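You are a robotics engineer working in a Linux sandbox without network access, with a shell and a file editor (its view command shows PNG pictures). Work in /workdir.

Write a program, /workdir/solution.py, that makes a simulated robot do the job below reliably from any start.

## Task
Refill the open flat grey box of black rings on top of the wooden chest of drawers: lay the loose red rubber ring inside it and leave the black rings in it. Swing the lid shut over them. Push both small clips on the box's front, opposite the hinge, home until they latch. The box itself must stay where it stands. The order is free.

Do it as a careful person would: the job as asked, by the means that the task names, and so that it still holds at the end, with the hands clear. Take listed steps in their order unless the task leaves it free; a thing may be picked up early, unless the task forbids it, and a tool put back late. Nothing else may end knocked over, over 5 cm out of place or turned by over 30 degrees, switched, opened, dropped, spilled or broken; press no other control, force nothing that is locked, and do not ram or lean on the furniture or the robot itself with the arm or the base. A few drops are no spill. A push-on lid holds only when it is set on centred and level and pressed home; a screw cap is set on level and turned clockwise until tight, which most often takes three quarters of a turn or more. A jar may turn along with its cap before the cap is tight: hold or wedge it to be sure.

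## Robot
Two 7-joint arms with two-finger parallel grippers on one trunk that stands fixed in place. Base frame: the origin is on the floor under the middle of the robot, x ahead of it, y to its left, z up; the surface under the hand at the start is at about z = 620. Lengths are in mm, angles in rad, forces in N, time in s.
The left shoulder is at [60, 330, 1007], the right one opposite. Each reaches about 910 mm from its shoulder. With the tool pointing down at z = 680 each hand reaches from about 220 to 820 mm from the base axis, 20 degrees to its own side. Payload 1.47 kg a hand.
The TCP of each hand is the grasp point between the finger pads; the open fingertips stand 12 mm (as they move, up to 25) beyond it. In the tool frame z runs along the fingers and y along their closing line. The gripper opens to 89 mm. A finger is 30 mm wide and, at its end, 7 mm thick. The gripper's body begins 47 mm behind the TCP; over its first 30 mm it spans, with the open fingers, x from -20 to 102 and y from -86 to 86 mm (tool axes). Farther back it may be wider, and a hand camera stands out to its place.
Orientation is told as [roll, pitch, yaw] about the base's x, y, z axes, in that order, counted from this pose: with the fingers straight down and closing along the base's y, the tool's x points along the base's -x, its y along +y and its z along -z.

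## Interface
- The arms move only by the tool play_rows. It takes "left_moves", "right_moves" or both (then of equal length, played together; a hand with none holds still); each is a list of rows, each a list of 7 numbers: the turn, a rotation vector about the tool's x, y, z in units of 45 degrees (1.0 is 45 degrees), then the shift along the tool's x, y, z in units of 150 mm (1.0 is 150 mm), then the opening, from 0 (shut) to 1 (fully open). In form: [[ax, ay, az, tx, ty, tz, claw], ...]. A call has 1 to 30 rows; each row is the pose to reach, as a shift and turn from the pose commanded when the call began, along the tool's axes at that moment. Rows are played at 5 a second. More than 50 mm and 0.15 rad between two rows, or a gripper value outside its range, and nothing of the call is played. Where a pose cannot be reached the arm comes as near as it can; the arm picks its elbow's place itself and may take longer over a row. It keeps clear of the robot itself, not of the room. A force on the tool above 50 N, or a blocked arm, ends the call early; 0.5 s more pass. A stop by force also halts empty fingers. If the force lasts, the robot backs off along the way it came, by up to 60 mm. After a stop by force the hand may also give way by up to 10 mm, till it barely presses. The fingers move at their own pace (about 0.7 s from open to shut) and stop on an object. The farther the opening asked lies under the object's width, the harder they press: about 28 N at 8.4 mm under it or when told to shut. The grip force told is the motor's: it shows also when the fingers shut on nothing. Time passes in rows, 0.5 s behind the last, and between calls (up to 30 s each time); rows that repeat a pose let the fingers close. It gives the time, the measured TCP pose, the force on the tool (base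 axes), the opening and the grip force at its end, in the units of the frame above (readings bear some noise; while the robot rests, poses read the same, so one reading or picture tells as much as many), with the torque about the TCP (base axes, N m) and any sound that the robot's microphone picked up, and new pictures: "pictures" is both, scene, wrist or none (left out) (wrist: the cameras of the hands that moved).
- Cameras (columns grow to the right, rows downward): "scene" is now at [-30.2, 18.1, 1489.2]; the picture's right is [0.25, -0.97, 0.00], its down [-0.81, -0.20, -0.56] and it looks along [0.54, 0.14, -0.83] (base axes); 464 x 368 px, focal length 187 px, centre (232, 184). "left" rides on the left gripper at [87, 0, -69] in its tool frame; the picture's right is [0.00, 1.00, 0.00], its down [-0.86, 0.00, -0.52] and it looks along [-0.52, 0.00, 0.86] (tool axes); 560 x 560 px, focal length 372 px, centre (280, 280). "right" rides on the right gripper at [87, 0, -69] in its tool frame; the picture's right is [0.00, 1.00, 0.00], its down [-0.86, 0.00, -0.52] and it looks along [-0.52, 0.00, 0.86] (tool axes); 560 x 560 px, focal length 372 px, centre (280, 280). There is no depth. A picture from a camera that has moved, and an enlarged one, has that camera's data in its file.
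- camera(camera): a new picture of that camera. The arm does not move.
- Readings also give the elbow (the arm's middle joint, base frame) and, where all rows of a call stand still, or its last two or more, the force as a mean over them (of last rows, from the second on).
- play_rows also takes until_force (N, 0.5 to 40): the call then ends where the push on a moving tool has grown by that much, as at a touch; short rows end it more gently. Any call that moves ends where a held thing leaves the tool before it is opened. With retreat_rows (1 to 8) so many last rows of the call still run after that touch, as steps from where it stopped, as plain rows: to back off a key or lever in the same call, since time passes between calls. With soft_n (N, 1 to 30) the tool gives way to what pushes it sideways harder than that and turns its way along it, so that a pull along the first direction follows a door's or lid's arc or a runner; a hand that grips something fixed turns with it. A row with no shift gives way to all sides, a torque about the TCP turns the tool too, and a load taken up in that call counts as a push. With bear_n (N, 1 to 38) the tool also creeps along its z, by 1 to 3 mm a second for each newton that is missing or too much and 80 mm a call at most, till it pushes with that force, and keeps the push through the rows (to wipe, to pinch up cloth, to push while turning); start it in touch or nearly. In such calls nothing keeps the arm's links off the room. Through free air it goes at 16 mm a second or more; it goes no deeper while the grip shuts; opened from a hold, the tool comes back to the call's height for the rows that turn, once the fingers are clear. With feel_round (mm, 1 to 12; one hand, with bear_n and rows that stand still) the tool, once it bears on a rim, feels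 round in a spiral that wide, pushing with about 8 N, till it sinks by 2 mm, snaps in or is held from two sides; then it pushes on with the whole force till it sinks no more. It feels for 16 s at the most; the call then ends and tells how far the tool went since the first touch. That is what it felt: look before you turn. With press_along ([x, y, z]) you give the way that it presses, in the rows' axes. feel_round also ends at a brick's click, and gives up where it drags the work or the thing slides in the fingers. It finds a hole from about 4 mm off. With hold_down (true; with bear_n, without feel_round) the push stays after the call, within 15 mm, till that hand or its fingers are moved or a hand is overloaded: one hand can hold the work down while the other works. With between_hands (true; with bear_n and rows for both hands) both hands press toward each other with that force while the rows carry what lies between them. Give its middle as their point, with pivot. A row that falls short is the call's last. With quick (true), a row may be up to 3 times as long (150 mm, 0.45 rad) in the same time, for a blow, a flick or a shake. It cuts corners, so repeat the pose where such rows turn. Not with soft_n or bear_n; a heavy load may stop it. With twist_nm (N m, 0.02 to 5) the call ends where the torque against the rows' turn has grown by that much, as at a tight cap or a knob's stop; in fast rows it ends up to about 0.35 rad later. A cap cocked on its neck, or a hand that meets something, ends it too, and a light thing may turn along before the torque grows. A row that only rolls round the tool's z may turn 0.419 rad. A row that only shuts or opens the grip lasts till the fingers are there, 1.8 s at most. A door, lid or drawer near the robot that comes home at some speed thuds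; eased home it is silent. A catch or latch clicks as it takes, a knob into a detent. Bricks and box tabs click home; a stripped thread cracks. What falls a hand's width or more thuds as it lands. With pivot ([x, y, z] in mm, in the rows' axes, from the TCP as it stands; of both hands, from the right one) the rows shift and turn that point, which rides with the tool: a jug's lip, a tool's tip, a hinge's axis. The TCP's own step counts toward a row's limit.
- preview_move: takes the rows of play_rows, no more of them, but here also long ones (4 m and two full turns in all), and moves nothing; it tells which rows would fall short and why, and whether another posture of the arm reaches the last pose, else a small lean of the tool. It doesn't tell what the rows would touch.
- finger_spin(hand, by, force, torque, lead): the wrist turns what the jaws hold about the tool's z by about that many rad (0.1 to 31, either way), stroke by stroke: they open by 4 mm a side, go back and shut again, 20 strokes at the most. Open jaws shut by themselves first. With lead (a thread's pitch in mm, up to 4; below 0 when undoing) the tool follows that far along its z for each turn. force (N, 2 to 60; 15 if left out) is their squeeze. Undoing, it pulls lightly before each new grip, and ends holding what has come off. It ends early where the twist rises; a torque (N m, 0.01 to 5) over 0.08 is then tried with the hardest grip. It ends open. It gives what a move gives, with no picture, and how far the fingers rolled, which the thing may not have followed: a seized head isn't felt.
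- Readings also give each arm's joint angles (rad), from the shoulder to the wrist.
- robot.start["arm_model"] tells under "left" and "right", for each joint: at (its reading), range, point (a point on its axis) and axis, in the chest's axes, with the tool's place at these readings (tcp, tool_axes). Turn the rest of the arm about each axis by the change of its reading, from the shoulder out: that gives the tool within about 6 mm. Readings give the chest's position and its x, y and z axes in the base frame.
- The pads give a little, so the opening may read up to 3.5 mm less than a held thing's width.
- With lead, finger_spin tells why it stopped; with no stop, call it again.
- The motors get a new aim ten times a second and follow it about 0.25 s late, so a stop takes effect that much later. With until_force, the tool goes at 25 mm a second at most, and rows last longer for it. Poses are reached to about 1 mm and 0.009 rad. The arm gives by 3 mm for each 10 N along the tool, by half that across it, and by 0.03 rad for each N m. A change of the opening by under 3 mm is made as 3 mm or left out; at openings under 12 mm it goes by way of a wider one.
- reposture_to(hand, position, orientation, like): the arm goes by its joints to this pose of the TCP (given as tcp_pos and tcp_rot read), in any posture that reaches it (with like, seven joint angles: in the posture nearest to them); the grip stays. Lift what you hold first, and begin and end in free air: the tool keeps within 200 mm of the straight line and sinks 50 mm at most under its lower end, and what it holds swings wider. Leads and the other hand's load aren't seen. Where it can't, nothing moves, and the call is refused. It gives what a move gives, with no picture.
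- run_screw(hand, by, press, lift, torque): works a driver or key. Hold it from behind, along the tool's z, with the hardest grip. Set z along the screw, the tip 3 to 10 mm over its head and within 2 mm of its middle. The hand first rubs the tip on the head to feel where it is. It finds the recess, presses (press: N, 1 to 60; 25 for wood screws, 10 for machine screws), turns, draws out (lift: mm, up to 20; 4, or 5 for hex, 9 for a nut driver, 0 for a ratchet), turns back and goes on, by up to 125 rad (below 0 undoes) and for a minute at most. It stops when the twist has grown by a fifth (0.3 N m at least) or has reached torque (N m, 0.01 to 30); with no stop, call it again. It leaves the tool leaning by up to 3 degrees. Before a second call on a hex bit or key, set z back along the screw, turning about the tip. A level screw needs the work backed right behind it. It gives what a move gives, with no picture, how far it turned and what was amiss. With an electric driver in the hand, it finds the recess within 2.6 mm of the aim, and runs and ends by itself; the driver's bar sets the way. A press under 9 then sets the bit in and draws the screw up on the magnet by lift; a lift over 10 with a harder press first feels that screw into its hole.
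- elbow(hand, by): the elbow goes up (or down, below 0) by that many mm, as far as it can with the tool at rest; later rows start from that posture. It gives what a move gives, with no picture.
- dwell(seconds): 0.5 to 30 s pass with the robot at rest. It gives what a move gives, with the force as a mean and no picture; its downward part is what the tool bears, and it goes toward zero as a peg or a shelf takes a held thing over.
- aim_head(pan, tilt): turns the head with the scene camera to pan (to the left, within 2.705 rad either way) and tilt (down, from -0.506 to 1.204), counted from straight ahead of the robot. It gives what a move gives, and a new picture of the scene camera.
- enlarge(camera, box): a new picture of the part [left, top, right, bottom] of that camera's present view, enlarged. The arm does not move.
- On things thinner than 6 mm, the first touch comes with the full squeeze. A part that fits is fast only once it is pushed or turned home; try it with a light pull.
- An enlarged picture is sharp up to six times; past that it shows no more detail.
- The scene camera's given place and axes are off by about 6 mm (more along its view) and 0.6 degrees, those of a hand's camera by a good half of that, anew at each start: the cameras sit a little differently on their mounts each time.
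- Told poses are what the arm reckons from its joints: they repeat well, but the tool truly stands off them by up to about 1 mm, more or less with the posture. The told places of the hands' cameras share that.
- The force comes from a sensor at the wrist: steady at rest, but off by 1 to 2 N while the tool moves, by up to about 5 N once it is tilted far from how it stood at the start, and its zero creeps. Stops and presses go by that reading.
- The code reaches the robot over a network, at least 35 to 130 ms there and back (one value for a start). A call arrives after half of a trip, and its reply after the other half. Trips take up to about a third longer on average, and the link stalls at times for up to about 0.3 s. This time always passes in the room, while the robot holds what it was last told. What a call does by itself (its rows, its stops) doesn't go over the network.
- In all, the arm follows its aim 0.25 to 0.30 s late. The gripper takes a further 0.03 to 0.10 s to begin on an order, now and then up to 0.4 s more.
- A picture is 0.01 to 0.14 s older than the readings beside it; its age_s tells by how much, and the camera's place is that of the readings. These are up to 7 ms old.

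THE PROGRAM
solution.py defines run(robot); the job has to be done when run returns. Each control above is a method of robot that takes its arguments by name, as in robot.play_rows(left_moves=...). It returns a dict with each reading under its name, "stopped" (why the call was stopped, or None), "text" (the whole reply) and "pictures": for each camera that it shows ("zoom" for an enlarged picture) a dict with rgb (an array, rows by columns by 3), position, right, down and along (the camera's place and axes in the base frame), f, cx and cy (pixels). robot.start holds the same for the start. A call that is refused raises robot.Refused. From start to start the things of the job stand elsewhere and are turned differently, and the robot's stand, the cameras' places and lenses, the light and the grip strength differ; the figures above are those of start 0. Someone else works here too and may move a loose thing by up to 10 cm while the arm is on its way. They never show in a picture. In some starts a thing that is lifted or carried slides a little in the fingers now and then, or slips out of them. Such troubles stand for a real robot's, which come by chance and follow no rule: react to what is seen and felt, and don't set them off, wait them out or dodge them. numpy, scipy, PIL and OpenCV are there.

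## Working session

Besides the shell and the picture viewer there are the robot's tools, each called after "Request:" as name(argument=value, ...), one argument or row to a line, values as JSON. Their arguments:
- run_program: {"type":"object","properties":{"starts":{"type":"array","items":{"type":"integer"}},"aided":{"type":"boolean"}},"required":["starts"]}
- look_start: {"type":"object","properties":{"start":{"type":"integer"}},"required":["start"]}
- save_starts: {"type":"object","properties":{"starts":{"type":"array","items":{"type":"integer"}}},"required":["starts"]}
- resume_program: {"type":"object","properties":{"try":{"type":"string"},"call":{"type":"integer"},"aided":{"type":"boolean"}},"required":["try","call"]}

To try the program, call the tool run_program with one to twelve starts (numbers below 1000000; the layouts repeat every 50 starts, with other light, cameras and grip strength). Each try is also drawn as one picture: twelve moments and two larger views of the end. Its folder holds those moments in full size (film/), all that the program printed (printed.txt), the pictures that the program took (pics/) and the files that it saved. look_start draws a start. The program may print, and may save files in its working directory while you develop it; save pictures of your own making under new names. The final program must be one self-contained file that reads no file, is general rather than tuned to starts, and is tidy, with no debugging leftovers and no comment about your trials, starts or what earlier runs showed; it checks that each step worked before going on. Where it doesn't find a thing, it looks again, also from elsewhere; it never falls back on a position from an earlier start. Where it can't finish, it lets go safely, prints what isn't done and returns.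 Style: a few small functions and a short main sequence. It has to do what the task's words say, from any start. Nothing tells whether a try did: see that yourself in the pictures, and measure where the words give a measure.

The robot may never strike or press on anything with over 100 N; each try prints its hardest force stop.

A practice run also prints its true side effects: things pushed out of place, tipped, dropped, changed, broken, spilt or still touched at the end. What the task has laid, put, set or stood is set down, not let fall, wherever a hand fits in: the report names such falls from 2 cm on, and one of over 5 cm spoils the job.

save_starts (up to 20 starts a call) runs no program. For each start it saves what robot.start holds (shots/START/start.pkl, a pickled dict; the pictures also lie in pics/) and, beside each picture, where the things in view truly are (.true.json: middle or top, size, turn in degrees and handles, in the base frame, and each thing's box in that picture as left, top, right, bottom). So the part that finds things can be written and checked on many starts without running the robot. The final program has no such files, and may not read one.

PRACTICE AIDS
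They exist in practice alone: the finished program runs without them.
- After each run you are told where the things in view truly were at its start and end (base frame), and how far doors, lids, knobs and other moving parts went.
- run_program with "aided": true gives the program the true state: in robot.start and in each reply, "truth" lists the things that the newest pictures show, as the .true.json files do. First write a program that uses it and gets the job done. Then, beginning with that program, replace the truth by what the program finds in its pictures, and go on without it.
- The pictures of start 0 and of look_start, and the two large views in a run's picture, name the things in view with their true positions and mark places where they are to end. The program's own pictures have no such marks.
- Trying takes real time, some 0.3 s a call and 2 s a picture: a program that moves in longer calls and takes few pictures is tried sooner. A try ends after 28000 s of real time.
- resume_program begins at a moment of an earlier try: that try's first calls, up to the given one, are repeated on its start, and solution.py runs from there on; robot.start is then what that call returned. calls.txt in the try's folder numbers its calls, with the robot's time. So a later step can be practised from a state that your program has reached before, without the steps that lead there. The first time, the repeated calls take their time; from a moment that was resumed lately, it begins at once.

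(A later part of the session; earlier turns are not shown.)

```bash
cd /workdir && cp dev.py solution.py && cat dev.py
```

```text
"""Lay the red ring in the grey box, swing its lid shut and latch both clips.

Lengths are in mm and angles in rad. The box's own axes are u (from the clips
to the hinge), v (to the left) and the height above the table.
"""
import cv2
import numpy as np
from scipy import ndimage, optimize, spatial
from scipy.spatial.transform import Rotation

UP = np.array([0.0, 0.0, 1.0])
TOOL_DOWN = np.diag([-1.0, 1.0, -1.0])
CAMERA_ON_TOOL = np.array([87.0, 0.0, -69.0])
FINGERTIPS = 24.0               # how far shut fingers stand beyond the TCP

TABLE = 620.0
TABLE_MIDDLE = np.array([600.0, 0.0, TABLE])
TRAY = (155.0, 120.0, 40.0)     # half length, half width and height of the open box
LID = (158.0, 123.0, 66.0)      # the same with the lid shut
HINGE = 159.0                   # u of the hinge, which is level with the tray's rim
LID_LENGTH = 317.0
CLIPS = {"right": -60.0, "left": 60.0}
RING_RADIUS = 19.5              # to the middle of its wall
BOTTLE_CAPS = 130.0             # their height

VIEW_HEIGHT = 430.0             # of the camera, over the table
SAFE_HEIGHT = 310.0             # of the fingertips, to travel and to turn
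LOOKOUTS = [(400, -300), (600, -300), (400, 0), (450, 250), (650, 0)]


class Failed(Exception):
    """A step did not work and trying again did not help."""


# ---------------------------------------------------------------- geometry

def unit(vector):
    return vector / np.linalg.norm(vector)


def level(heading):
    return np.array([np.cos(heading), np.sin(heading), 0.0])


def bearing(vector):
    return np.arctan2(vector[1], vector[0])


def apart(one, other):
    return np.hypot(one[0] - other[0], one[1] - other[1])


def above(point, height):
    return np.array([point[0], point[1], TABLE + height])


def fingertips(opening):
    """How far the fingertips stand beyond the TCP; the fingers swing on 55 mm links."""
    return np.sqrt(55.0 ** 2 - (opening / 2 - 9.0) ** 2) - 30.0


def tool_axes(z, x):
    """Tool axes with the fingers along z and the camera as near to x as can be."""
    z = unit(z)
    x = unit(x - z * (x @ z))
    return np.column_stack([x, np.cross(z, x), z])


class Box:
    """Where the box stands, and whether its lid is down."""

    def __init__(self, x, y, yaw, shut=False):
        self.centre, self.yaw, self.shut = np.array([x, y, TABLE]), yaw, shut
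        self.u, self.v = level(yaw), level(yaw + np.pi / 2)
        self.axes = np.array([self.u, self.v, UP])

    def at(self, u, v, height):
        return self.centre + np.stack(np.broadcast_arrays(u, v, height), -1) @ self.axes

    def on_lid(self, angle, radius, v, outward=0.0):
        """A point of the raised lid, by its distance from the hinge and from the lid's rim."""
        return self.at(HINGE - radius * np.cos(angle) + outward * np.sin(angle), v,
                       TRAY[2] + radius * np.sin(angle) + outward * np.cos(angle))

    def beyond(self, points):
        """How far points lie outside the tray's walls; below 0 they are inside."""
        return np.max(np.abs((points - self.centre) @ self.axes[:2].T) - TRAY[:2], axis=-1)


# ------------------------------------------------------------------ seeing

def sample(picture, image, points, outside=0.0):
    """The values of an image, pixel for pixel like the picture, at base-frame points."""
    offset = points - picture["position"]
    scale = picture["f"] / np.maximum(offset @ picture["along"], 1e-3)
    column = picture["cx"] - 0.5 + scale * (offset @ picture["right"])
    row = picture["cy"] - 0.5 + scale * (offset @ picture["down"])
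    return ndimage.map_coordinates(image, [row, column], order=1, cval=outside)


def grid(centre, half, step, height):
    """Points on a level square, indexed by their steps in x and in y."""
    steps = np.arange(-half, half + step / 2, step)
    x, y = np.meshgrid(centre[0] + steps, centre[1] + steps, indexing="ij")
    return np.dstack([x, y, np.full_like(x, TABLE + height)])


def peak(scores):
    return np.unravel_index(np.argmax(scores), scores.shape)


def tones(picture):
    """Lightness, warmth and redness of each pixel, as log ratios against the wood's."""
    smooth = cv2.GaussianBlur(picture["rgb"].astype(np.float32), (0, 0), 0.7)
    red, green, blue = np.log(smooth + 8).transpose(2, 0, 1)
    images = [red, red - blue, red - green]
    table = grid(TABLE_MIDDLE, 400, 8, 0)
    seen = np.array([sample(picture, image, table, -9.0).ravel() for image in images])
    seen = seen[:, seen[0] > 0]
    wood = np.median(seen[:, seen[0] >= np.percentile(seen[0], 80)], axis=1)
    return [image - value for image, value in zip(images, wood)]


def greyness(picture):
    """1 on the box's grey, -1 on wood, 0 where it is too dark to tell."""
    lightness, warmth, _ = tones(picture)
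    return np.clip(-1 - warmth / 0.08, -1, 1) * (lightness > -0.8)


def contrast(picture, image, edges, band):
    """By how much an image rises across some edges; edges(out) gives their points that far outside."""
    out = np.linspace(-band, band, 10)[:, None]
    return np.mean(np.sign(out) * sample(picture, image, edges(out)))


def align(picture, image, edges, guess, scale, bands):
    """The pose near guess that lays edges(pose, out) on the image's, and the contrast there."""
    for band in bands:
        fit = optimize.minimize(lambda pose: -contrast(picture, image, lambda out: edges(pose, out), band),
                                guess, method="Nelder-Mead",
                                options={"initial_simplex": [guess, *(guess + np.diag(scale) * band / 2)]})
        guess = fit.x
    return guess, -fit.fun


def camera_offset(picture, position, axes):
    """How far the camera sits off its told place, in tool axes, from where the open fingers show."""
    finger = np.array([(x, 44.5, 10.3, 0, -1, 0) for x in range(-9, 10, 2)]
                      + [(-15, 44.6, z, 0, -1, 0) for z in range(-14, 5, 2)]
                      + [(15, 51.8, z, 0, 1, 0) for z in range(-1, 8)]
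                      + [(14.8, y, 10.3, 1, 0, 0) for y in np.linspace(48, 51, 8)])
    outline = np.vstack([finger, finger * [1, -1, 1, 1, -1, 1]])

    def edges(offset, out):
        return position + (outline[:, :3] + out[..., None] * outline[:, 3:] - offset) @ axes.T

    lightness = np.clip(tones(picture)[0], -1.2, -0.6) / 0.3
    return align(picture, lightness, edges, np.zeros(3), [1, 1, 1], (8, 3, 1))


def box_template(yaw, step):
    """Weights for a top view: grey inside the box, wood before it and beside it."""
    u, v, _ = np.moveaxis(grid((0, 0), 240, step, 0) @ Box(0, 0, yaw).axes.T, 2, 0)
    inside = (abs(u) < TRAY[0]) & (abs(v) < TRAY[1])
    around = (-TRAY[0] - 40 < u) & (u < TRAY[0]) & (abs(v) < TRAY[1] + 40) & ~inside
    return (inside / inside.sum() - around / around.sum()).astype(np.float32) / 2


def spot_box(pictures, known=None):
    """The rough place of the box, turned about as it was when last seen; None if not in view."""
    step = 5
    yaws = known.yaw + np.linspace(-0.6, 0.6, 19) if known else np.linspace(-np.pi, np.pi, 90)
    points = grid(TABLE_MIDDLE, 700, step, TRAY[2])
    view = np.mean([sample(p, greyness(p), points) for p in pictures], 0).astype(np.float32)
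    scores = np.array([cv2.filter2D(view, -1, box_template(yaw, step), borderType=cv2.BORDER_CONSTANT)
                       for yaw in yaws])
    turn, i, j = peak(scores)
    log("  spot", points[i, j, :2], round(np.degrees(yaws[turn])), round(float(scores.max()), 2))  # DBG
    return Box(*points[i, j, :2], yaws[turn]) if scores.max() > 0.4 else None


def tray_floor(picture, box):
    """Points on the tray's floor, and which of them look black."""
    points = box.at(*np.mgrid[-140:141:2, -106:107:2], 6)
    return points, sample(picture, tones(picture)[0], points) < -0.8


def see_box(picture, known):
    """The box, fitted to its front and side edges in a view from above; None if they don't show."""
    rough = spot_box([picture], known)
    if rough is None:
        return None
    shut = tray_floor(picture, rough)[1].mean() < 0.02
    length, width, height = LID if shut else TRAY
    u, v, out_u, out_v = np.transpose(
        [(u, side * width, 0, side) for u in range(-140, 130, 5) for side in (-1, 1)]
        + [(-length, v, -1, 0) for v in np.r_[-105:-85:2, -34:35:2, 86:106:2]])

    def edges(pose, out):
        return Box(*pose).at(u + out * out_u, v + out * out_v, height)

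    lightness, warmth, _ = tones(picture)
    wood = np.clip(lightness + warmth, -0.5, 0.1)
    pose, step = align(picture, wood, edges, [*rough.centre[:2], rough.yaw], [1, 1, 0.01], (32, 12, 4))
    log("  fit", np.round(pose[:2], 1), round(np.degrees(pose[2]), 2), round(step, 3), "dark", round(tray_floor(picture, rough)[1].mean(), 3))  # DBG
    return Box(*pose, shut) if step > 0.06 else None


def free_spot(picture, box):
    """The point of the tray's floor farthest from the black rings and the walls."""
    points, black = tray_floor(picture, box)
    return points[peak(ndimage.distance_transform_edt(np.pad(~black, 1))[1:-1, 1:-1])]


def lid_angle(picture, box):
    """How far the lid stands open, from its outline in a view from the right."""
    radius = np.arange(40, LID_LENGTH - 10, 4)
    wood = -greyness(picture)

    def outline(angle):
        return lambda out: np.hstack([box.on_lid(angle, radius, -LID[1], LID[2] - TRAY[2] + out),
                                      box.on_lid(angle, radius, LID[1], -out)])

    angles = np.radians(np.arange(80, 130, 0.5))
    scores = [contrast(picture, wood, outline(angle), 10) for angle in angles]
    log("  lid", np.degrees(angles[np.argmax(scores)]).round(1), round(max(scores), 2))  # DBG
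    return angles[np.argmax(scores)]


def clip_sticks_out(picture, box, v):
    """Whether a clip stands off the box's front, in a view from above."""
    points = box.at(*np.meshgrid(np.linspace(-180, -172, 5), np.linspace(v - 12, v + 12, 9)), 60)
    log("  clip", v, round(float(sample(picture, greyness(picture), points).mean()), 2))  # DBG
    return sample(picture, greyness(picture), points).mean() > -0.2


def see_ring(picture, least=0.6):
    """The middle of the red ring, if that share of its wall shows at least; else None."""
    step = 1.5
    points = grid(TABLE_MIDDLE, 560, step, 4)
    red = sample(picture, np.clip(tones(picture)[2], -0.1, 0.5), points)
    share = 0
    for way in map(level, np.linspace(0, 2 * np.pi, 24, endpoint=False)):
        hole, wall, beside = (np.roll(red, np.rint(-way[:2] * radius / step).astype(int), (0, 1))
                              for radius in (RING_RADIUS - 10, RING_RADIUS, RING_RADIUS + 10))
        share = share + np.clip((wall - np.maximum(hole, beside)) / 0.2, -0.5, 1) / 24
    log("  ring", points[peak(ndimage.gaussian_filter(share, 1.2))][:2], round(float(share.max()), 2))  # DBG
    return points[peak(ndimage.gaussian_filter(share, 1.2))] if share.max() > least else None


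def things_seen(picture):
    """The places of the table on which something stands, in a view from above."""
    lightness, warmth, _ = tones(picture)
    wood = ndimage.binary_opening((lightness > -0.5) & (abs(warmth) < 0.09), iterations=5)
    parts, _ = ndimage.label(wood)
    top = (parts == np.argmax(np.bincount(parts[wood]))).astype(np.uint8)
    table = cv2.fillConvexPoly(top, cv2.convexHull(cv2.findNonZero(top)), 1)
    down, right = (np.indices(top.shape).T - [picture["cy"], picture["cx"]]).T / picture["f"]
    own_fingers = (down > 0.12) & (abs(right) > 0.3) | (down > 0.66)
    in_view = ndimage.binary_erosion(table, iterations=8) & ~own_fingers
    caps = warmth < -0.45       # all that shows of a clear bottle
    bodies = ((lightness < -0.6) | (warmth < -0.1) | (warmth > 0.3)) & ~caps
    places = []
    for mask, height in ((bodies, 0), (caps, BOTTLE_CAPS)):
        points = grid(picture["position"], 330, 6, height)
        mask = ndimage.binary_opening(mask & in_view, iterations=2)
        places.append(points[sample(picture, mask.astype(float), points) > 0.5])
    return np.vstack(places)


# ---------------------------------------------------------------- planning

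def room(things, places, heading):
    """How clear of things the gripper's body is over each place: 1 at a touch, 1.3 at the most."""
    scaled = np.column_stack([level(heading) / 71, level(heading + np.pi / 2) / 86])
    body = places + 31 * level(heading)
    return np.minimum(spatial.KDTree(things @ scaled).query(body @ scaled, p=np.inf)[0], 1.3)


def plan_carry(arm, ring, ring_view, box, box_view):
    """The heading in which to take the ring, and its way into the box.

    The way runs low, so that a ring that slips out neither falls nor rolls far;
    only where there is no room for that it goes over the bottles.
    """
    spot = free_spot(box_view, box)
    gate = spot - box.v * (box.v @ (spot - box.centre) + TRAY[1] + 50)
    by_box = things_seen(box_view)
    things = np.vstack([things_seen(ring_view), by_box[(by_box - box.centre) @ box.u < TRAY[0]]])
    things = things[(box.beyond(things) > 25) & (apart(things.T, ring) > 38)]
    tall = np.vstack([things, *(box.at(u, np.arange(-v, v + 1, 10), 0) for u, v in ((-185, 80), (170, 120), (210, 120)))])
    walls = box.at(*np.mgrid[-150:151:10, -120:121:10], 0).reshape(-1, 3)

    corners = grid((ring + gate) / 2, 210, 30, 0).reshape(-1, 3)
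    legs = [np.linspace(a, b, 9, axis=1) for a, b in ((ring, corners), (corners, gate), (gate + 0 * corners, spot))]
    ways = np.hstack(legs)
    lengths = apart(corners.T, ring) + apart(corners.T, gate)
    outwards = sorted([arm.outward(ring), arm.outward(spot)])
    choices = []
    for heading in np.arange(outwards[1] - 2.7, outwards[0] + 2.7, 0.1):
        to_take = room(np.vstack([tall, walls]), ring, heading)
        to_carry = room(tall, ways, heading).min(axis=1)
        best = np.argmax(to_carry - lengths / 1000)
        merit = 2 * to_take + to_carry[best] - lengths[best] / 1000 - abs(heading - np.mean(outwards)) / 40
        choices.append((merit, heading, best, to_carry[best] > min(to_take, 1.1) - 0.03))
    _, heading, best, stays_low = max(choices)
    plan_dbg(ring, box, tall, ways[best], heading, stays_low, room(np.vstack([tall, walls]), ring, heading), room(tall, ways[best], heading).min())  # DBG
    if stays_low:
        return heading, [above(p, np.interp(box.beyond(p), [70, 130], [46, 14])) for p in ways[best]]
    return heading, [above(ring, 165), above(spot, 165), above(spot, 46)]


# ------------------------------------------------------------------ moving

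class Arm:
    """One arm, moved through poses (TCP position, tool axes) given in the base frame."""

    def __init__(self, robot, hand):
        self.robot, self.hand = robot, hand
        self.side = 1 if hand == "left" else -1
        self.shoulder = np.add(robot.start["chest position"], [60, 330 * self.side, 0])
        self.opening = 89.0
        self.camera_offset, self.offset_contrast = np.zeros(3), 0.5
        self.read(robot.start)
< truncated lines 326-337 >
...ec() / (np.pi / 4)
        shift = self.axes.T @ (position - self.position) / 150
        return np.r_[turn, shift, opening / 89].tolist()

    def play(self, way, step=40.0, rest=1, **options):
        """Go through the poses in straight lines; False if a touch or a slip stopped the arm."""
        poses, start, start_axes = [], self.position, self.axes
        for goal, axes, self.opening in ((*pose, self.opening)[:3] for pose in way):
            turn = Rotation.from_matrix(start_axes.T @ axes).as_rotvec()
            count = 1 + int(max(np.linalg.norm(goal - start) / step, np.linalg.norm(turn) / 0.12))
            for share in np.arange(1, count + 1) / count:
                turned = start_axes @ Rotation.from_rotvec(turn * share).as_matrix()
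                poses.append((start + (goal - start) * share, turned, self.opening))
            start, start_axes = goal, axes
        poses += poses[-1:] * rest
        for first in range(0, len(poses), 30):
            rows = [self.row(*pose) for pose in poses[first:first + 30]]
            self.read(self.robot.play_rows(**{self.hand + "_moves": rows}, **options))
            if self.reply["stopped"]:
                return False
        return True

    def shift(self, by, **options):
        return self.play([(self.position + by, self.axes)], **options)

    def grip(self, opening):
        self.opening = opening
        self.shift(0, rest=3)

    def rise(self, height=SAFE_HEIGHT):
        if self.tip[2] < TABLE + height - 20:
            self.shift(UP * (TABLE + height - self.tip[2]))

    def outward(self, point):
        return bearing(point - self.shoulder)

    def hanging(self, tip, heading, lean=None):
        """The pose with the fingers down at tip, leant outwards as far as the reach needs."""
        if lean is None:
            lean = np.interp(apart(tip, self.shoulder), [690, 790], [0, 0.55])
        axes = tool_axes(level(self.outward(tip)) * np.sin(lean) - UP * np.cos(lean), level(heading))
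        return tip - FINGERTIPS * axes[:, 2], axes

    def travel(self, position, axes):
        """Go to a pose with the fingers down, turning so that the camera never passes the shoulder."""
        first, last = ((bearing(a[:, 0]) - self.outward(p) + np.pi) % (2 * np.pi) - np.pi
                       for p, a in ((self.position, self.axes), (position, axes)))
        way = []
        for share in (0.25, 0.5, 0.75):
            point = self.position + share * (position - self.position)
            fingers = self.axes[:, 2] + share * (axes[:, 2] - self.axes[:, 2])
            way.append((point, tool_axes(fingers, level(self.outward(point) + first + share * (last - first)))))
        return self.play(way + [(position, axes)])

    def reposture(self, axes, like):
        """Turn the tool on the spot by way of the joints, into the posture nearest to like."""
        orientation = Rotation.from_matrix(axes @ TOOL_DOWN).as_euler("xyz")
        self.read(self.robot.reposture_to(hand=self.hand, position=self.position.tolist(),
                                          orientation=orientation.tolist(), like=like))

    def look(self):
        """A picture of the hand's camera, with the camera's place corrected."""
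        picture = self.robot.camera(camera=self.hand)["pictures"][self.hand]
        if self.width > 88:
            offset, clear = camera_offset(picture, self.position, self.axes)
            log("  cam", offset.round(1), round(clear, 2))  # DBG
            if clear > self.offset_contrast:
                self.camera_offset, self.offset_contrast = offset, clear
        return {**picture, "position": picture["position"] + self.axes @ self.camera_offset}

    def look_down(self, place):
        """A picture from right above a place; close to the shoulder the camera turns aside."""
        camera = above(place, VIEW_HEIGHT)
        heading = self.outward(camera) + np.interp(apart(camera, self.shoulder), [350, 600], [1.8, 0])
        axes = tool_axes(0.45 * level(heading) - UP, level(heading))
        self.rise()
        self.opening = 89.0
        self.travel(camera - axes @ CAMERA_ON_TOOL, axes)
        return self.look()

    def heard(self, sound):
        return sound in self.reply["text"]


# --------------------------------------------------------------- the steps

def search(arm, hints, see, middle, name):
    """Look down at the hinted places, then all over the table, until a thing is under the camera."""
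    for place in [*hints, *LOOKOUTS]:
        for _ in range(3):
            picture = arm.look_down(place)
            thing = see(picture)
            if thing is None or apart(middle(thing), arm.shoulder) > 850:
                break
            if apart(middle(thing), place) < 45:
                return thing, picture
            place = middle(thing)
    raise Failed(f"{name} is not to be seen within reach")


def find_box(arm, known):
    hints = [known.centre] if known else []
    return search(arm, hints, lambda picture: see_box(picture, known), lambda box: box.centre, "the box")


def find_ring(arm, hints):
    return search(arm, hints, see_ring, lambda ring: ring, "the red ring")


def holding(arm):
    return arm.opening < 30 and arm.width > arm.opening + 1.2


def pick_up(arm, ring, heading):
    """Take the ring across its middle; False if it has gone or doesn't come along."""
    arm.opening = 70.0
    arm.travel(*arm.hanging(above(ring, SAFE_HEIGHT), heading))
    for height, options in ((220, {}), (45, {"until_force": 8})):
        if not arm.play([arm.hanging(above(ring, height), heading)], **options):
            return False
        seen = see_ring(arm.look())
        if seen is None or apart(seen, ring) > 18:
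            return False
        ring = seen
    way = [arm.hanging(above(ring, height), heading) for height in (25, -12)]
    arm.play(way, step=4, until_force=3)
    if arm.tip[2] > TABLE + 5:
        return False
    floor = arm.position - (fingertips(70) + SEAT) * UP
    for opening in (63, 56, 48, 36, 22):    # the fingertips reach farther as they shut
        arm.play([(floor + fingertips(opening) * UP, arm.axes, opening)], rest=2)
    return holding(arm) and arm.shift(12 * UP, step=6) and holding(arm)


SEAT = 1.0


def set_down(arm):
    """Lower the ring until it touches, and let go."""
    arm.shift(UP * (TABLE - 12 - arm.tip[2]), step=5, until_force=3)
    arm.shift(1.5 * UP)
    arm.grip(58.0)
    arm.shift(40 * UP, step=10)


def refill(arm, box, hints):
    """Bring the red ring into the box, taking it up anew whenever it is moved or slips out."""
    for _ in range(12):
        box, box_view = find_box(arm, box)
        ring = see_ring(box_view)
        if ring is not None and box.beyond(ring) < 0:
            return box
        if box.shut:
            raise Failed("the lid is down")
        ring, ring_view = find_ring(arm, hints if ring is None else [ring])
        if box.beyond(ring) > 0:
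            heading, way = plan_carry(arm, ring, ring_view, box, box_view)
            if pick_up(arm, ring, heading):
                arm.play([arm.hanging(place, heading) for place in way], step=25)
            if holding(arm):
                set_down(arm)
        hints = [arm.tip, ring]
    raise Failed("the ring can't be taken or doesn't stay in the fingers")


def fork(box, angle, opening):
    """The pose in which the jaws straddle the lid's right edge, with that edge on the lower pad."""
    dip = np.interp(angle, [0.1, 1.1], [0, 0.35])                           # within the lid's plane
    slant = np.interp(angle, [0.3, 1.1, 1.5, 1.7], [0.6, 0, 0, -0.17])      # out of it
    overlap = np.interp(angle, [1.5, 1.7], [26, 36])
    edge = box.on_lid(angle, 270, -LID[1])
    to_hinge = unit(box.on_lid(angle, 0, -LID[1]) - edge)
    inwards = edge - box.on_lid(angle, 270, -LID[1], 1)
    fingers = (np.cos(dip) * box.v + np.sin(dip) * to_hinge) * np.cos(slant) + np.sin(slant) * inwards
    axes = tool_axes(fingers, to_hinge)
    return edge - axes @ [0, opening / 2, fingertips(opening) - overlap], axes, opening


def lead_lid(arm, box, first):
    """Lead the lid from that angle down, closely held where it tips over, and slip out from under it."""
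    angles = np.r_[np.linspace(first, 1.45, 8), np.arange(1.435, 1.25, -0.015), np.linspace(1.22, 0.12, 24)]
    openings = np.interp(angles, [0.6, 1.1, 1.45, max(first, 1.46)], [89, 40, 40, 89])
    way = [fork(box, *pair) for pair in zip(angles, openings)]
    position, axes, _ = way[-1]
    if arm.play(way, step=15):
        arm.play([(position + out * box.v + down * UP, axes) for out, down in SLIP], step=SLIPSTEP)


SLIP, SLIPSTEP = ((-14, -6), (-24, -13), (-45, -13)), 12


def swing_lid(arm, box):
    """Turn the hand on its side, take the lid's right edge between the jaws and bring it down."""
    beside = box.at(80, -320, VIEW_HEIGHT - FINGERTIPS)
    arm.travel(*arm.hanging(beside, bearing(beside - box.at(200, -60, 0))))
    first = lid_angle(arm.look(), box) - 0.115
    position, axes, _ = fork(box, first, 89.0)
    arm.reposture(axes, like=[0.1, 0.4, 0, 1.9, 2.2, 0.5, 0.9])
    arm.play([(position - 80 * axes[:, 2], axes)])
    if arm.play([(position, axes)], step=10, until_force=10):
        lead_lid(arm, box, first)
    arm.shift(-80 * arm.axes[:, 2])
    arm.rise(VIEW_HEIGHT - FINGERTIPS)
    arm.reposture(tool_axes(-UP, level(arm.outward(arm.position))), like=[0.3, 0, 0, 2, 0, 1.2, 0])


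def shut_lid(arm, box):
    for _ in range(3):
        swing_lid(arm, box)
        box, _ = find_box(arm, box)
        if box.shut:
            return box
    raise Failed("the lid stays open")


def hold_box(arm, box, v):
    """Press on the lid in line with a clip; returns the shift that takes the push off again."""
    spot = box.at(-20, v, LID[2])
    outward = level(arm.outward(spot))
    spot -= outward * max(0, apart(spot, arm.shoulder) - 780)
    position, axes = arm.hanging(spot, bearing(outward), lean=0.5)
    arm.opening = 0.0
    arm.travel(position + 100 * UP, axes)
    arm.play([(position + 25 * UP, axes)])
    arm.shift(-35 * UP, step=5, until_force=3)
    log("  lid top", round(arm.tip[2] - TABLE, 1))  # DBG
    if abs(arm.tip[2] - spot[2] - 7) > 7:       # the leant fingers touch with a corner
        raise Failed("the lid doesn't lie flat on the box")
    gives = [-8 * outward - 4 * box.u, -5 * box.u]     # against the arm's bending, then the clip's push
    for give in gives:
        arm.shift(give, step=2, rest=6, bear_n=30, hold_down=True, press_along=(-UP @ axes).tolist())
    return 33 * UP - sum(gives)


def push_clip(arm, box, v):
    """Push a clip with the shut fingers until it clicks; False if it doesn't."""
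    heading = bearing(box.v)
    arm.travel(*arm.hanging(box.at(-225, v, 220), heading))
    arm.play([arm.hanging(box.at(-215, v, 120), heading)])
    clicked = False
    if arm.play([arm.hanging(box.at(-212, v, 51), heading)], until_force=6):
        arm.play([arm.hanging(box.at(-175, v, 51), heading)], step=4, until_force=4)
        for _ in range(30):
            clicked = arm.heard("click")
            let_go = arm.reply["right_contact_force"][2] < 15
            if clicked or let_go or arm.force @ box.u < -38 or (arm.tip - box.centre) @ box.u > -160:
                break
            arm.shift(2 * box.u)
        log("  push", clicked, round(arm.force @ box.u, 1), round((arm.tip - box.centre) @ box.u, 1), "holder", (box.axes @ arm.reply["right_contact_force"]).round(1))  # DBG
        arm.shift(-35 * box.u, step=12)
    arm.rise(220)
    return clicked


def latch(left, right, box, v):
    """Latch one clip with the left hand while the right hand keeps the box from sliding."""
    for _ in range(3):
        release = hold_box(right, box, v)
        clicked = push_clip(left, box, v)
        right.shift(release, step=8, rest=0)
        right.rise()
        left.travel(*left.hanging(box.at(-280, 150, SAFE_HEIGHT), bearing(box.v)))
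        box, picture = find_box(right, box)
        if not clip_sticks_out(picture, box, v) and clicked:
            return box
    raise Failed("the clip doesn't latch")


def park(arm):
    """Let go of the ring if it is still held, and take the hand up and aside."""
    if holding(arm):
        set_down(arm)
    arm.rise()
    tip = above(arm.shoulder + [300, 70 * arm.side, 0], 450)
    arm.travel(*arm.hanging(tip, arm.outward(tip)))


def run(robot):
    left, right = Arm(robot, "left"), Arm(robot, "right")
    pictures = [robot.start["pictures"][name] for name in ("right", "left", "scene")]
    glimpses = [see_ring(picture, least) for least in (0.6, 0.3) for picture in pictures]
    hints = [ring for ring in glimpses if ring is not None and apart(ring, right.shoulder) < 780]
    to_do = ["lay the ring in the box", "shut the lid", *(f"latch the {name} clip" for name in CLIPS)]
    try:
        park(left)
        box = refill(right, spot_box(pictures), hints)
        to_do.pop(0)
        box = shut_lid(right, box)
        to_do.pop(0)
        left.grip(0.0)
        for v in CLIPS.values():
            box = latch(left, right, box, v)
            to_do.pop(0)
    except (Failed, robot.Refused) as trouble:
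        print(f"Stopped: {trouble}. Not done: {', '.join(to_do)}.")
    park(right)
    park(left)


def log(*a):  # DBG
    with open("dbg.txt", "a") as f:  # DBG
        print(*a, file=f)  # DBG


def dbg(arm, reply):  # DBG
    import inspect  # DBG
    names = [f.function for f in inspect.stack()[2:6]]  # DBG
    extra = [l for l in reply["text"].split("\n") if not l.startswith(("stopped", "left", "right", "chest", "head", "time_s"))]  # DBG
    T = {t["name"][5:]: t.get("now", t["centre"][:3] + [t.get("yaw")]) for t in reply.get("truth", []) if t["name"].startswith(("seal", "sili"))}  # DBG
    log(f"{reply['time_s']:6.1f} {arm.hand[0]} {'<'.join(names):40s} tip {(arm.tip - TABLE * UP).round()} F {arm.force} w {arm.width}/{reply[arm.hand + '_grasp_force']} q {np.round(reply[arm.hand + '_joint angles'], 1)}", (reply["stopped"] or "")[:110], *extra)  # DBG


def plan_dbg(ring, box, tall, way, heading, low, take, carry):  # DBG
    im = np.zeros((500, 500, 3), np.uint8)  # DBG
    px = lambda p: tuple(int(v) for v in (250 - (box.v @ (p - box.centre) + 150) / 2, 250 - box.u @ (p - box.centre) / 2))  # DBG
    for p in tall: cv2.circle(im, px(p), 1, (200, 200, 200))  # DBG
    cv2.rectangle(im, px(box.at(-155, -120, 0)), px(box.at(155, 120, 0)), (255, 100, 0))  # DBG
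    for k, p in enumerate(way):  # DBG
        cv2.circle(im, px(p), 2, (0, 255, 0))  # DBG
        if k % 4 == 0: cv2.polylines(im, [np.array([px(p + a * level(heading) + b * level(heading + np.pi / 2)) for a, b in ((102, 86), (-40, 86), (-40, -86), (102, -86))])], True, (0, 120, 120))  # DBG
    cv2.circle(im, px(ring), 11, (0, 0, 255))  # DBG
    cv2.imwrite("plan%d.png" % len(__import__("glob").glob("plan*.png")), im)  # DBG
    log("  heading", round(np.degrees(heading)), "low", low, round(float(take), 2), round(float(carry), 2))  # DBG
```

View /workdir/runs/017_start7/side0.png

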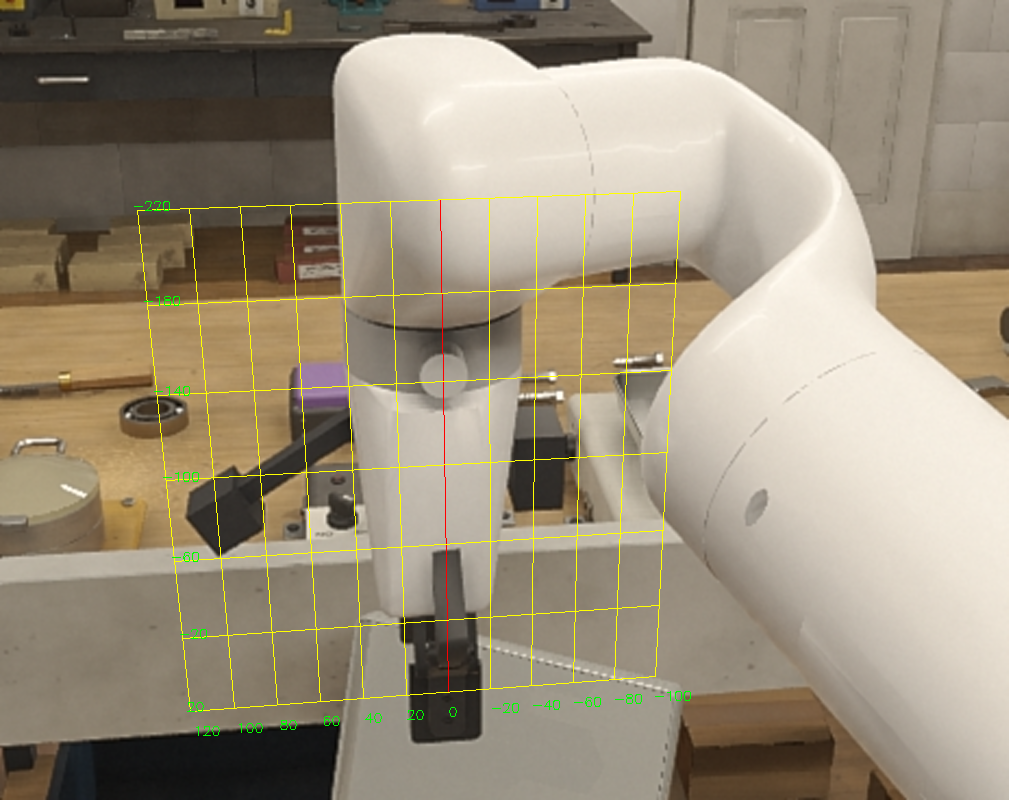

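View /workdir/runs/017_start7/side1.png

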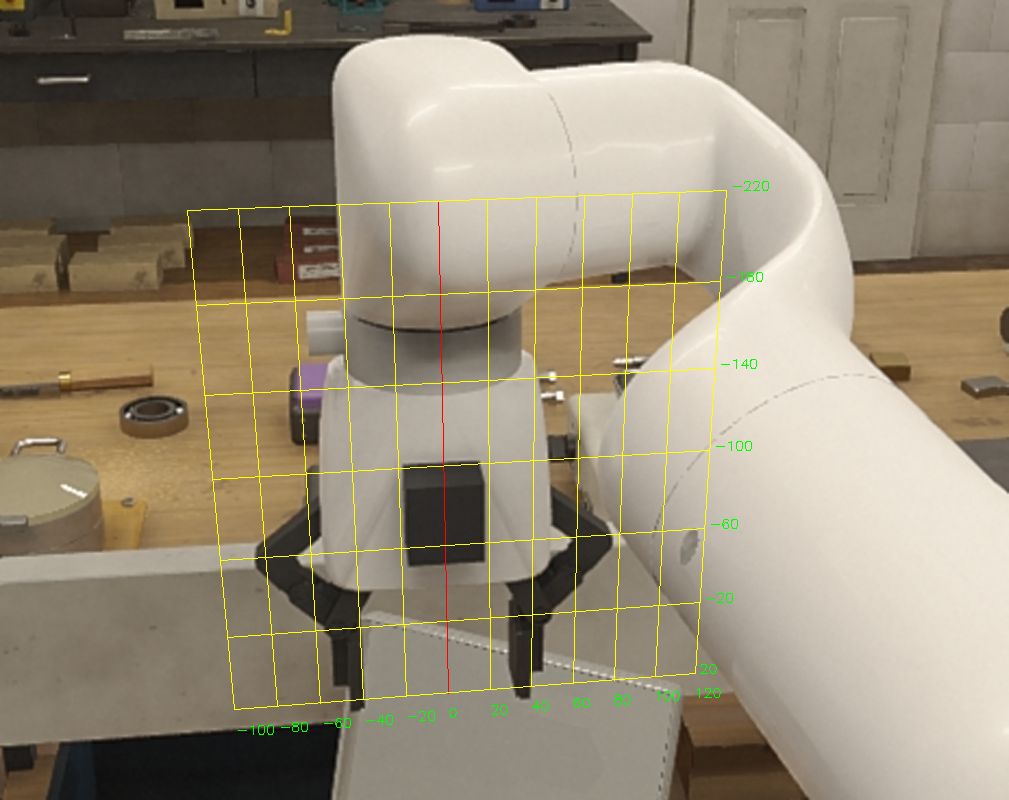

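View /workdir/runs/017_start7/side2.png

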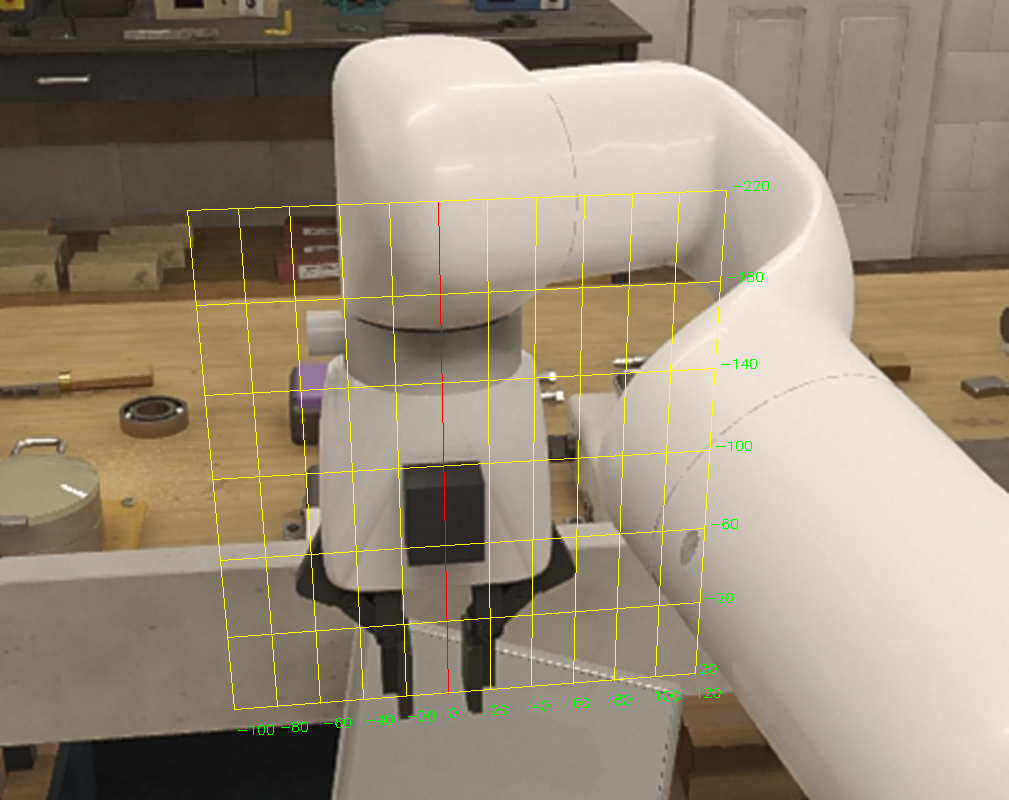

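```bash
cd /workdir && sed -n 322,340p dev.py; cat summ2.py; ls runs | tail -20; cat runs/015_start2/dbg.txt | cut -c1-220 | head -50; cat runs/015_start2/printed.txt | tail -30
```

```text
        self.opening = 89.0
        self.camera_offset, self.offset_contrast = np.zeros(3), 0.5
        self.read(robot.start)

    def read(self, reply):
        self.reply = reply
        self.position = np.array(reply[self.hand + "_tcp_pos"])
        self.axes = Rotation.from_euler("xyz", reply[self.hand + "_tcp_rot"]).as_matrix() @ TOOL_DOWN
        self.force = np.array(reply[self.hand + "_contact_force"])
        self.width = reply[self.hand + "_gripper_width"]
        self.tip = self.position + FINGERTIPS * self.axes[:, 2]
        dbg(self, reply)  # DBG

    def row(self, position, axes, opening):
        turn = Rotation.from_matrix(self.axes.T @ axes).as_rotvec() / (np.pi / 4)
        shift = self.axes.T @ (position - self.position) / 150
        return np.r_[turn, shift, opening / 89].tolist()

    def play(self, way, step=40.0, rest=1, **options):
import sys,re,glob
for d in sys.argv[1:]:
    L=(open(d+'/dbg.txt').read()+open(d+'/printed.txt').read()).split('\n'); print('==',d)
    out=[]
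    for l in L:
        if l.startswith(('  fit','  heading','  push','  lid','  clip','Stopped','Trace')) or 'left the tool' in l or 'Error' in l: out.append(' '.join(l.split())[:110])
        elif 'stopped' in l and not any(k in l for k in ('hold_box','push_clip','set_down')) and not re.search(r'pick_up.*tip \[.* -?\d\.\]',l): out.append('!! '+' '.join(l.split())[:150])
        elif 'set_down' in l and 'stopped' in l: out.append('set '+re.search(r'tip \[.*?\]',l).group(0))
        elif 'thud' in l: out.append('thud@'+l.split()[2].split('<')[1])
    print(' | '.join(out))
012_start0
012_start11
012_start2
013_start0
013_start10
013_start15
013_start20
013_start23
013_start25
013_start27
013_start28
014_start15
015_start0
015_start15
015_start2
015_start20
015_start3
015_start33
016_start2
017_start7
   0.0 l __init__<run<<module><_run_code          tip [358. 160. 520.] F [0. 0. 0.] w 88.8/0.1 q [ 1.1 -0.4 -0.4  1.9 -0.2  1.7 -2.4] 
   0.0 r __init__<run<<module><_run_code          tip [ 349. -178.  535.] F [0. 0. 0.] w 88.8/0.0 q [ 1.2 -0.5 -0.4  1.8 -0.2  1.8 -2.4] 
  ring [ 281.5 -309.5] 1.0
  ring [ 878.5 -381.5] 0.33
  ring [ 281.5 -306.5] 0.72
  ring [ 281.5 -309.5] 1.0
  ring [ 878.5 -381.5] 0.33
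  ring [ 281.5 -306.5] 0.72
   7.0 l play<travel<park<run                     tip [360. 392. 452.] F [-0.4  0.1 -0.1] w 88.8/0.1 q [ 0.1 -0.6 -0.2  2.2 -0.1  1.5  0. ] 
   8.1 l play<travel<park<run                     tip [360. 400. 450.] F [ 0.  -0.2  0.1] w 88.8/0.0 q [ 0.  -0.6 -0.2  2.2 -0.1  1.5  0.1] 
  spot [650. -15.] -34 0.8
  14.0 r play<travel<look_down<search             tip [614. -35. 309.] F [-0.1 -0.9  0.5] w 88.8/0.1 q [ 0.9  0.3 -0.4  1.9  0.2  0.5 -0.1] 
  cam [-0.1 -2.5 -4.2] 0.78
  spot [650. -15.] -34 0.77
  fit [667.1 -26.2] -34.84 0.137 dark 0.101
  ring [ 448.  -453.5] 0.15
  17.9 r play<travel<look_down<search             tip [ 295. -349.  309.] F [-0.1 -0.7  0.2] w 88.8/0.1 q [ 0.5 -0.9 -0.8  2.6 -0.2  1.4 -1.9] 
  cam [ 0.3 -3.9 -3.9] 0.66
  ring [ 281.5 -317. ] 1.0
  heading 157 low True 1.14 1.14
  20.9 r play<travel<pick_up<refill               tip [ 283. -317.  310.] F [ 0.  -0.1 -0.1] w 69.9/0.0 q [ 0.7 -1.1 -0.5  2.8 -0.4  1.4 -2.2] 
  22.4 r play<pick_up<refill<run                  tip [ 280. -317.  220.] F [-0.2 -0.1  0.1] w 69.9/0.1 q [ 0.6 -1.  -0.7  3.  -0.6  1.1 -2.2] 
  ring [ 281.5 -315.5] 1.0
  30.7 r play<pick_up<refill<run                  tip [ 282. -316.   45.] F [ 0.  -0.2 -0.1] w 69.9/0.1 q [ 1.7 -0.6 -2.1  2.9 -1.6  0.5 -1.6] 
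  ring [ 280.  -315.5] 1.0
  34.5 r play<pick_up<refill<run                  tip [ 280. -315.   -5.] F [0.  0.1 2.3] w 69.9/0.4 q [ 1.8 -0.8 -2.3  2.8 -2.   0.6 -1.4] stopped in row 16 (right hand): the force on the tool changed by as much as was 
  36.0 r play<pick_up<refill<run                  tip [ 281. -315.   -4.] F [-0.2 -0.5  4.2] w 63.2/1.6 q [ 1.8 -0.8 -2.3  2.8 -2.   0.6 -1.4] 
  37.2 r play<pick_up<refill<run                  tip [ 280. -315.   -2.] F [1.2 0.2 7. ] w 56.1/1.8 q [ 1.8 -0.8 -2.3  2.8 -1.9  0.6 -1.4] 
  38.8 r play<pick_up<refill<run                  tip [ 279. -316.   -1.] F [-0.6 -0.8  2. ] w 47.7/0.1 q [ 1.8 -0.8 -2.3  2.8 -1.9  0.6 -1.4] stopped in row 2 (right hand): the held thing left the tool; the commanded po
  40.7 r play<pick_up<refill<run                  tip [ 280. -314.    1.] F [ 0.  -0.5  1. ] w 35.9/1.3 q [ 1.8 -0.8 -2.3  2.8 -1.9  0.6 -1.4] stopped in row 3 (right hand): the held thing left the tool; the commanded po
  42.3 r play<pick_up<refill<run                  tip [ 280. -315.    1.] F [-0.1 -0.5  5.1] w 24.8/8.8 q [ 1.8 -0.8 -2.3  2.8 -1.9  0.6 -1.4] 
  43.8 r play<shift<pick_up<refill                tip [ 279. -315.   13.] F [ 0.2 -0.1 -0.1] w 24.8/8.9 q [ 1.8 -0.8 -2.2  2.8 -1.9  0.6 -1.4] 
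  50.4 r play<refill<run<<module>                 tip [ 520. -147.   45.] F [ 0.  -0.2  0.1] w 24.8/8.8 q [ 2.5 -1.2 -2.   2.  -1.3  1.  -1.6] 
  53.8 r play<refill<run<<module>                 tip [649. -54.  46.] F [ 0.2 -0.2  0.2] w 24.8/9.0 q [ 2.9 -1.4 -2.   1.3 -1.2  1.2 -1.8] 
  56.5 r play<shift<set_down<refill               tip [650. -53.   5.] F [ 0.5 -0.2  1.2] w 24.8/8.5 q [ 3.  -1.5 -2.1  1.2 -1.3  1.2 -1.8] stopped in row 11 (right hand): the force on the tool changed by as much as was 
  57.5 r play<shift<set_down<refill               tip [650. -53.   6.] F [ 0.3 -0.1  0.3] w 24.8/8.8 q [ 3.  -1.5 -2.1  1.2 -1.3  1.2 -1.8] 
  59.3 r play<shift<grip<set_down                 tip [650. -53.   6.] F [ 0.3 -0.2  0.4] w 58.4/0.1 q [ 3.  -1.5 -2.1  1.2 -1.3  1.2 -1.8] 
  61.1 r play<shift<set_down<refill               tip [650. -54.  46.] F [ 0.4 -0.1  0.2] w 58.4/0.1 q [ 2.9 -1.4 -2.   1.3 -1.2  1.2 -1.8] 
  63.4 r play<shift<rise<look_down                tip [650. -53. 311.] F [ 0.1 -0.1  0.3] w 58.4/0.0 q [ 3.  -1.1 -1.8  1.1 -1.   1.6 -1.9] 
  68.4 r play<travel<look_down<search             tip [630. -45. 309.] F [ 0.  -1.1  1. ] w 88.8/0.1 q [ 2.6 -0.7 -1.9  1.8 -0.9  0.8  0.6] 
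  cam [-0.6 -2.6 -4.1] 0.78
  spot [660. -20.] -35 0.76
  fit [667.3 -26. ] -34.84 0.147 dark 0.102
  ring [650.5 -54.5] 1.0
  75.2 r play<travel<swing_lid<shut_lid           tip [ 550. -333.  406.] F [0.2 0.1 0.3] w 88.8/0.2 q [ 2.  -0.1 -2.   1.8 -0.1  1.3  2.7] 
  cam [ 1.8 -3.4 -3.7] 0.63
  lid 104.5 0.41
  78.9 r reposture<swing_lid<shut_lid<run         tip [ 565. -316.  421.] F [ 0.  -3.8  0.9] w 88.8/0.1 q [-0.5 -0.2  0.1  2.4  1.5  1.1  1.2] 
  80.9 r play<swing_lid<shut_lid<run              tip [ 768. -293.  313.] F [-0.1 -3.6  1.2] w 88.8/0.0 q [-0.3  0.6  0.2  1.7  1.5  0.8  1.1] 
  85.0 r play<swing_lid<shut_lid<run              tip [ 819. -238.  284.] F [ 0.  -3.8  1.1] w 88.8/0.0 q [-0.2  0.7  0.2  1.5  1.6  0.7  1.1] 
```

```bash
cd /workdir && cat t5.py; cat tools.py; cat t4.py
```

```text
import sys,os,time,numpy as np,glob
from tools import load
import solution as S
class A:
    shoulder=np.array([60,-330,1007.])
    def outward(s,p): return S.bearing(p-s.shoulder)
for f in glob.glob('plan*.png')+glob.glob('dbg.txt'): os.remove(f)
for d in sys.argv[1:]:
    d,a,b=(d.split(':')+['006','008'])[:3]
    bv=load(f'{d}/pics/{a}_right.png'); rv=load(f'{d}/pics/{b}_right.png')
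    box=S.see_box(bv,S.Box(0,0,-.5)); ring=S.see_ring(rv); t=time.time()
    h,w=S.plan_carry(A(),ring,rv,box,bv); print(d,round(time.time()-t,1),open('dbg.txt').read().split('\n')[-2])
import json,pickle,numpy as np,cv2
from lib0 import *
def load(f):
    d=json.load(open(f[:-4]+'.json')); d={k:(np.array(v) if isinstance(v,list) else v) for k,v in d.items()}
    d['rgb']=cv2.imread(f)[:,:,::-1].copy(); return d
def proj(c,P):
    D=np.asarray(P,float)-np.array(c['position']); z=D@np.array(c['along'])
    return np.stack([c['cx']+c['f']*(D@np.array(c['right']))/z,c['cy']+c['f']*(D@np.array(c['down']))/z],-1)
def ray(c,x,y): return unit(np.array(c['along'])+np.array(c['right'])*(x-c['cx'])/c['f']+np.array(c['down'])*(y-c['cy'])/c['f'])
def onz(c,x,y,z): d=ray(c,x,y); o=np.array(c['position']); return o+d*(z-o[2])/d[2]
def tri(obs):
    A=np.zeros((3,3));b=np.zeros(3)
    for c,x,y in obs:
        d=ray(c,x,y);M=np.eye(3)-np.outer(d,d);A+=M;b+=M@np.array(c['position'])
    return np.linalg.solve(A,b)
def truth(s):
    T={}
    for c in ['scene','right','left']:
        for t in json.load(open(f'shots/{s}/pics/000_{c}.true.json'))['things']: T[t['name']]=t
    return T
def start(s): return pickle.load(open(f'shots/{s}/start.pkl','rb'))
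import json,numpy as np
import solution as S
def things(s):
    L=[]
    for c in ['scene','right','left']: L+=json.load(open(f'shots/{s}/pics/000_{c}.true.json'))['things']
    return L
if __name__=='__main__':
  for s in range(35):
    L=things(s); b=[t for t in L if t['name']=='seal box'][0]; B=S.Box(*b['centre'][:2],np.radians(b['yaw']+90))
    f=lambda n:sorted({tuple((B.axes@(np.array(t['centre'])-B.centre))[:2].round().astype(int).tolist()) for t in L if t['name']==n})
    r=[t for t in L if t['name']=='silicone seal']
    print(s,b['centre'][:2],b['yaw']+90,'ring',r[0]['centre'] if r else None,f('silicone seal'),'caps',f('cap'))
```

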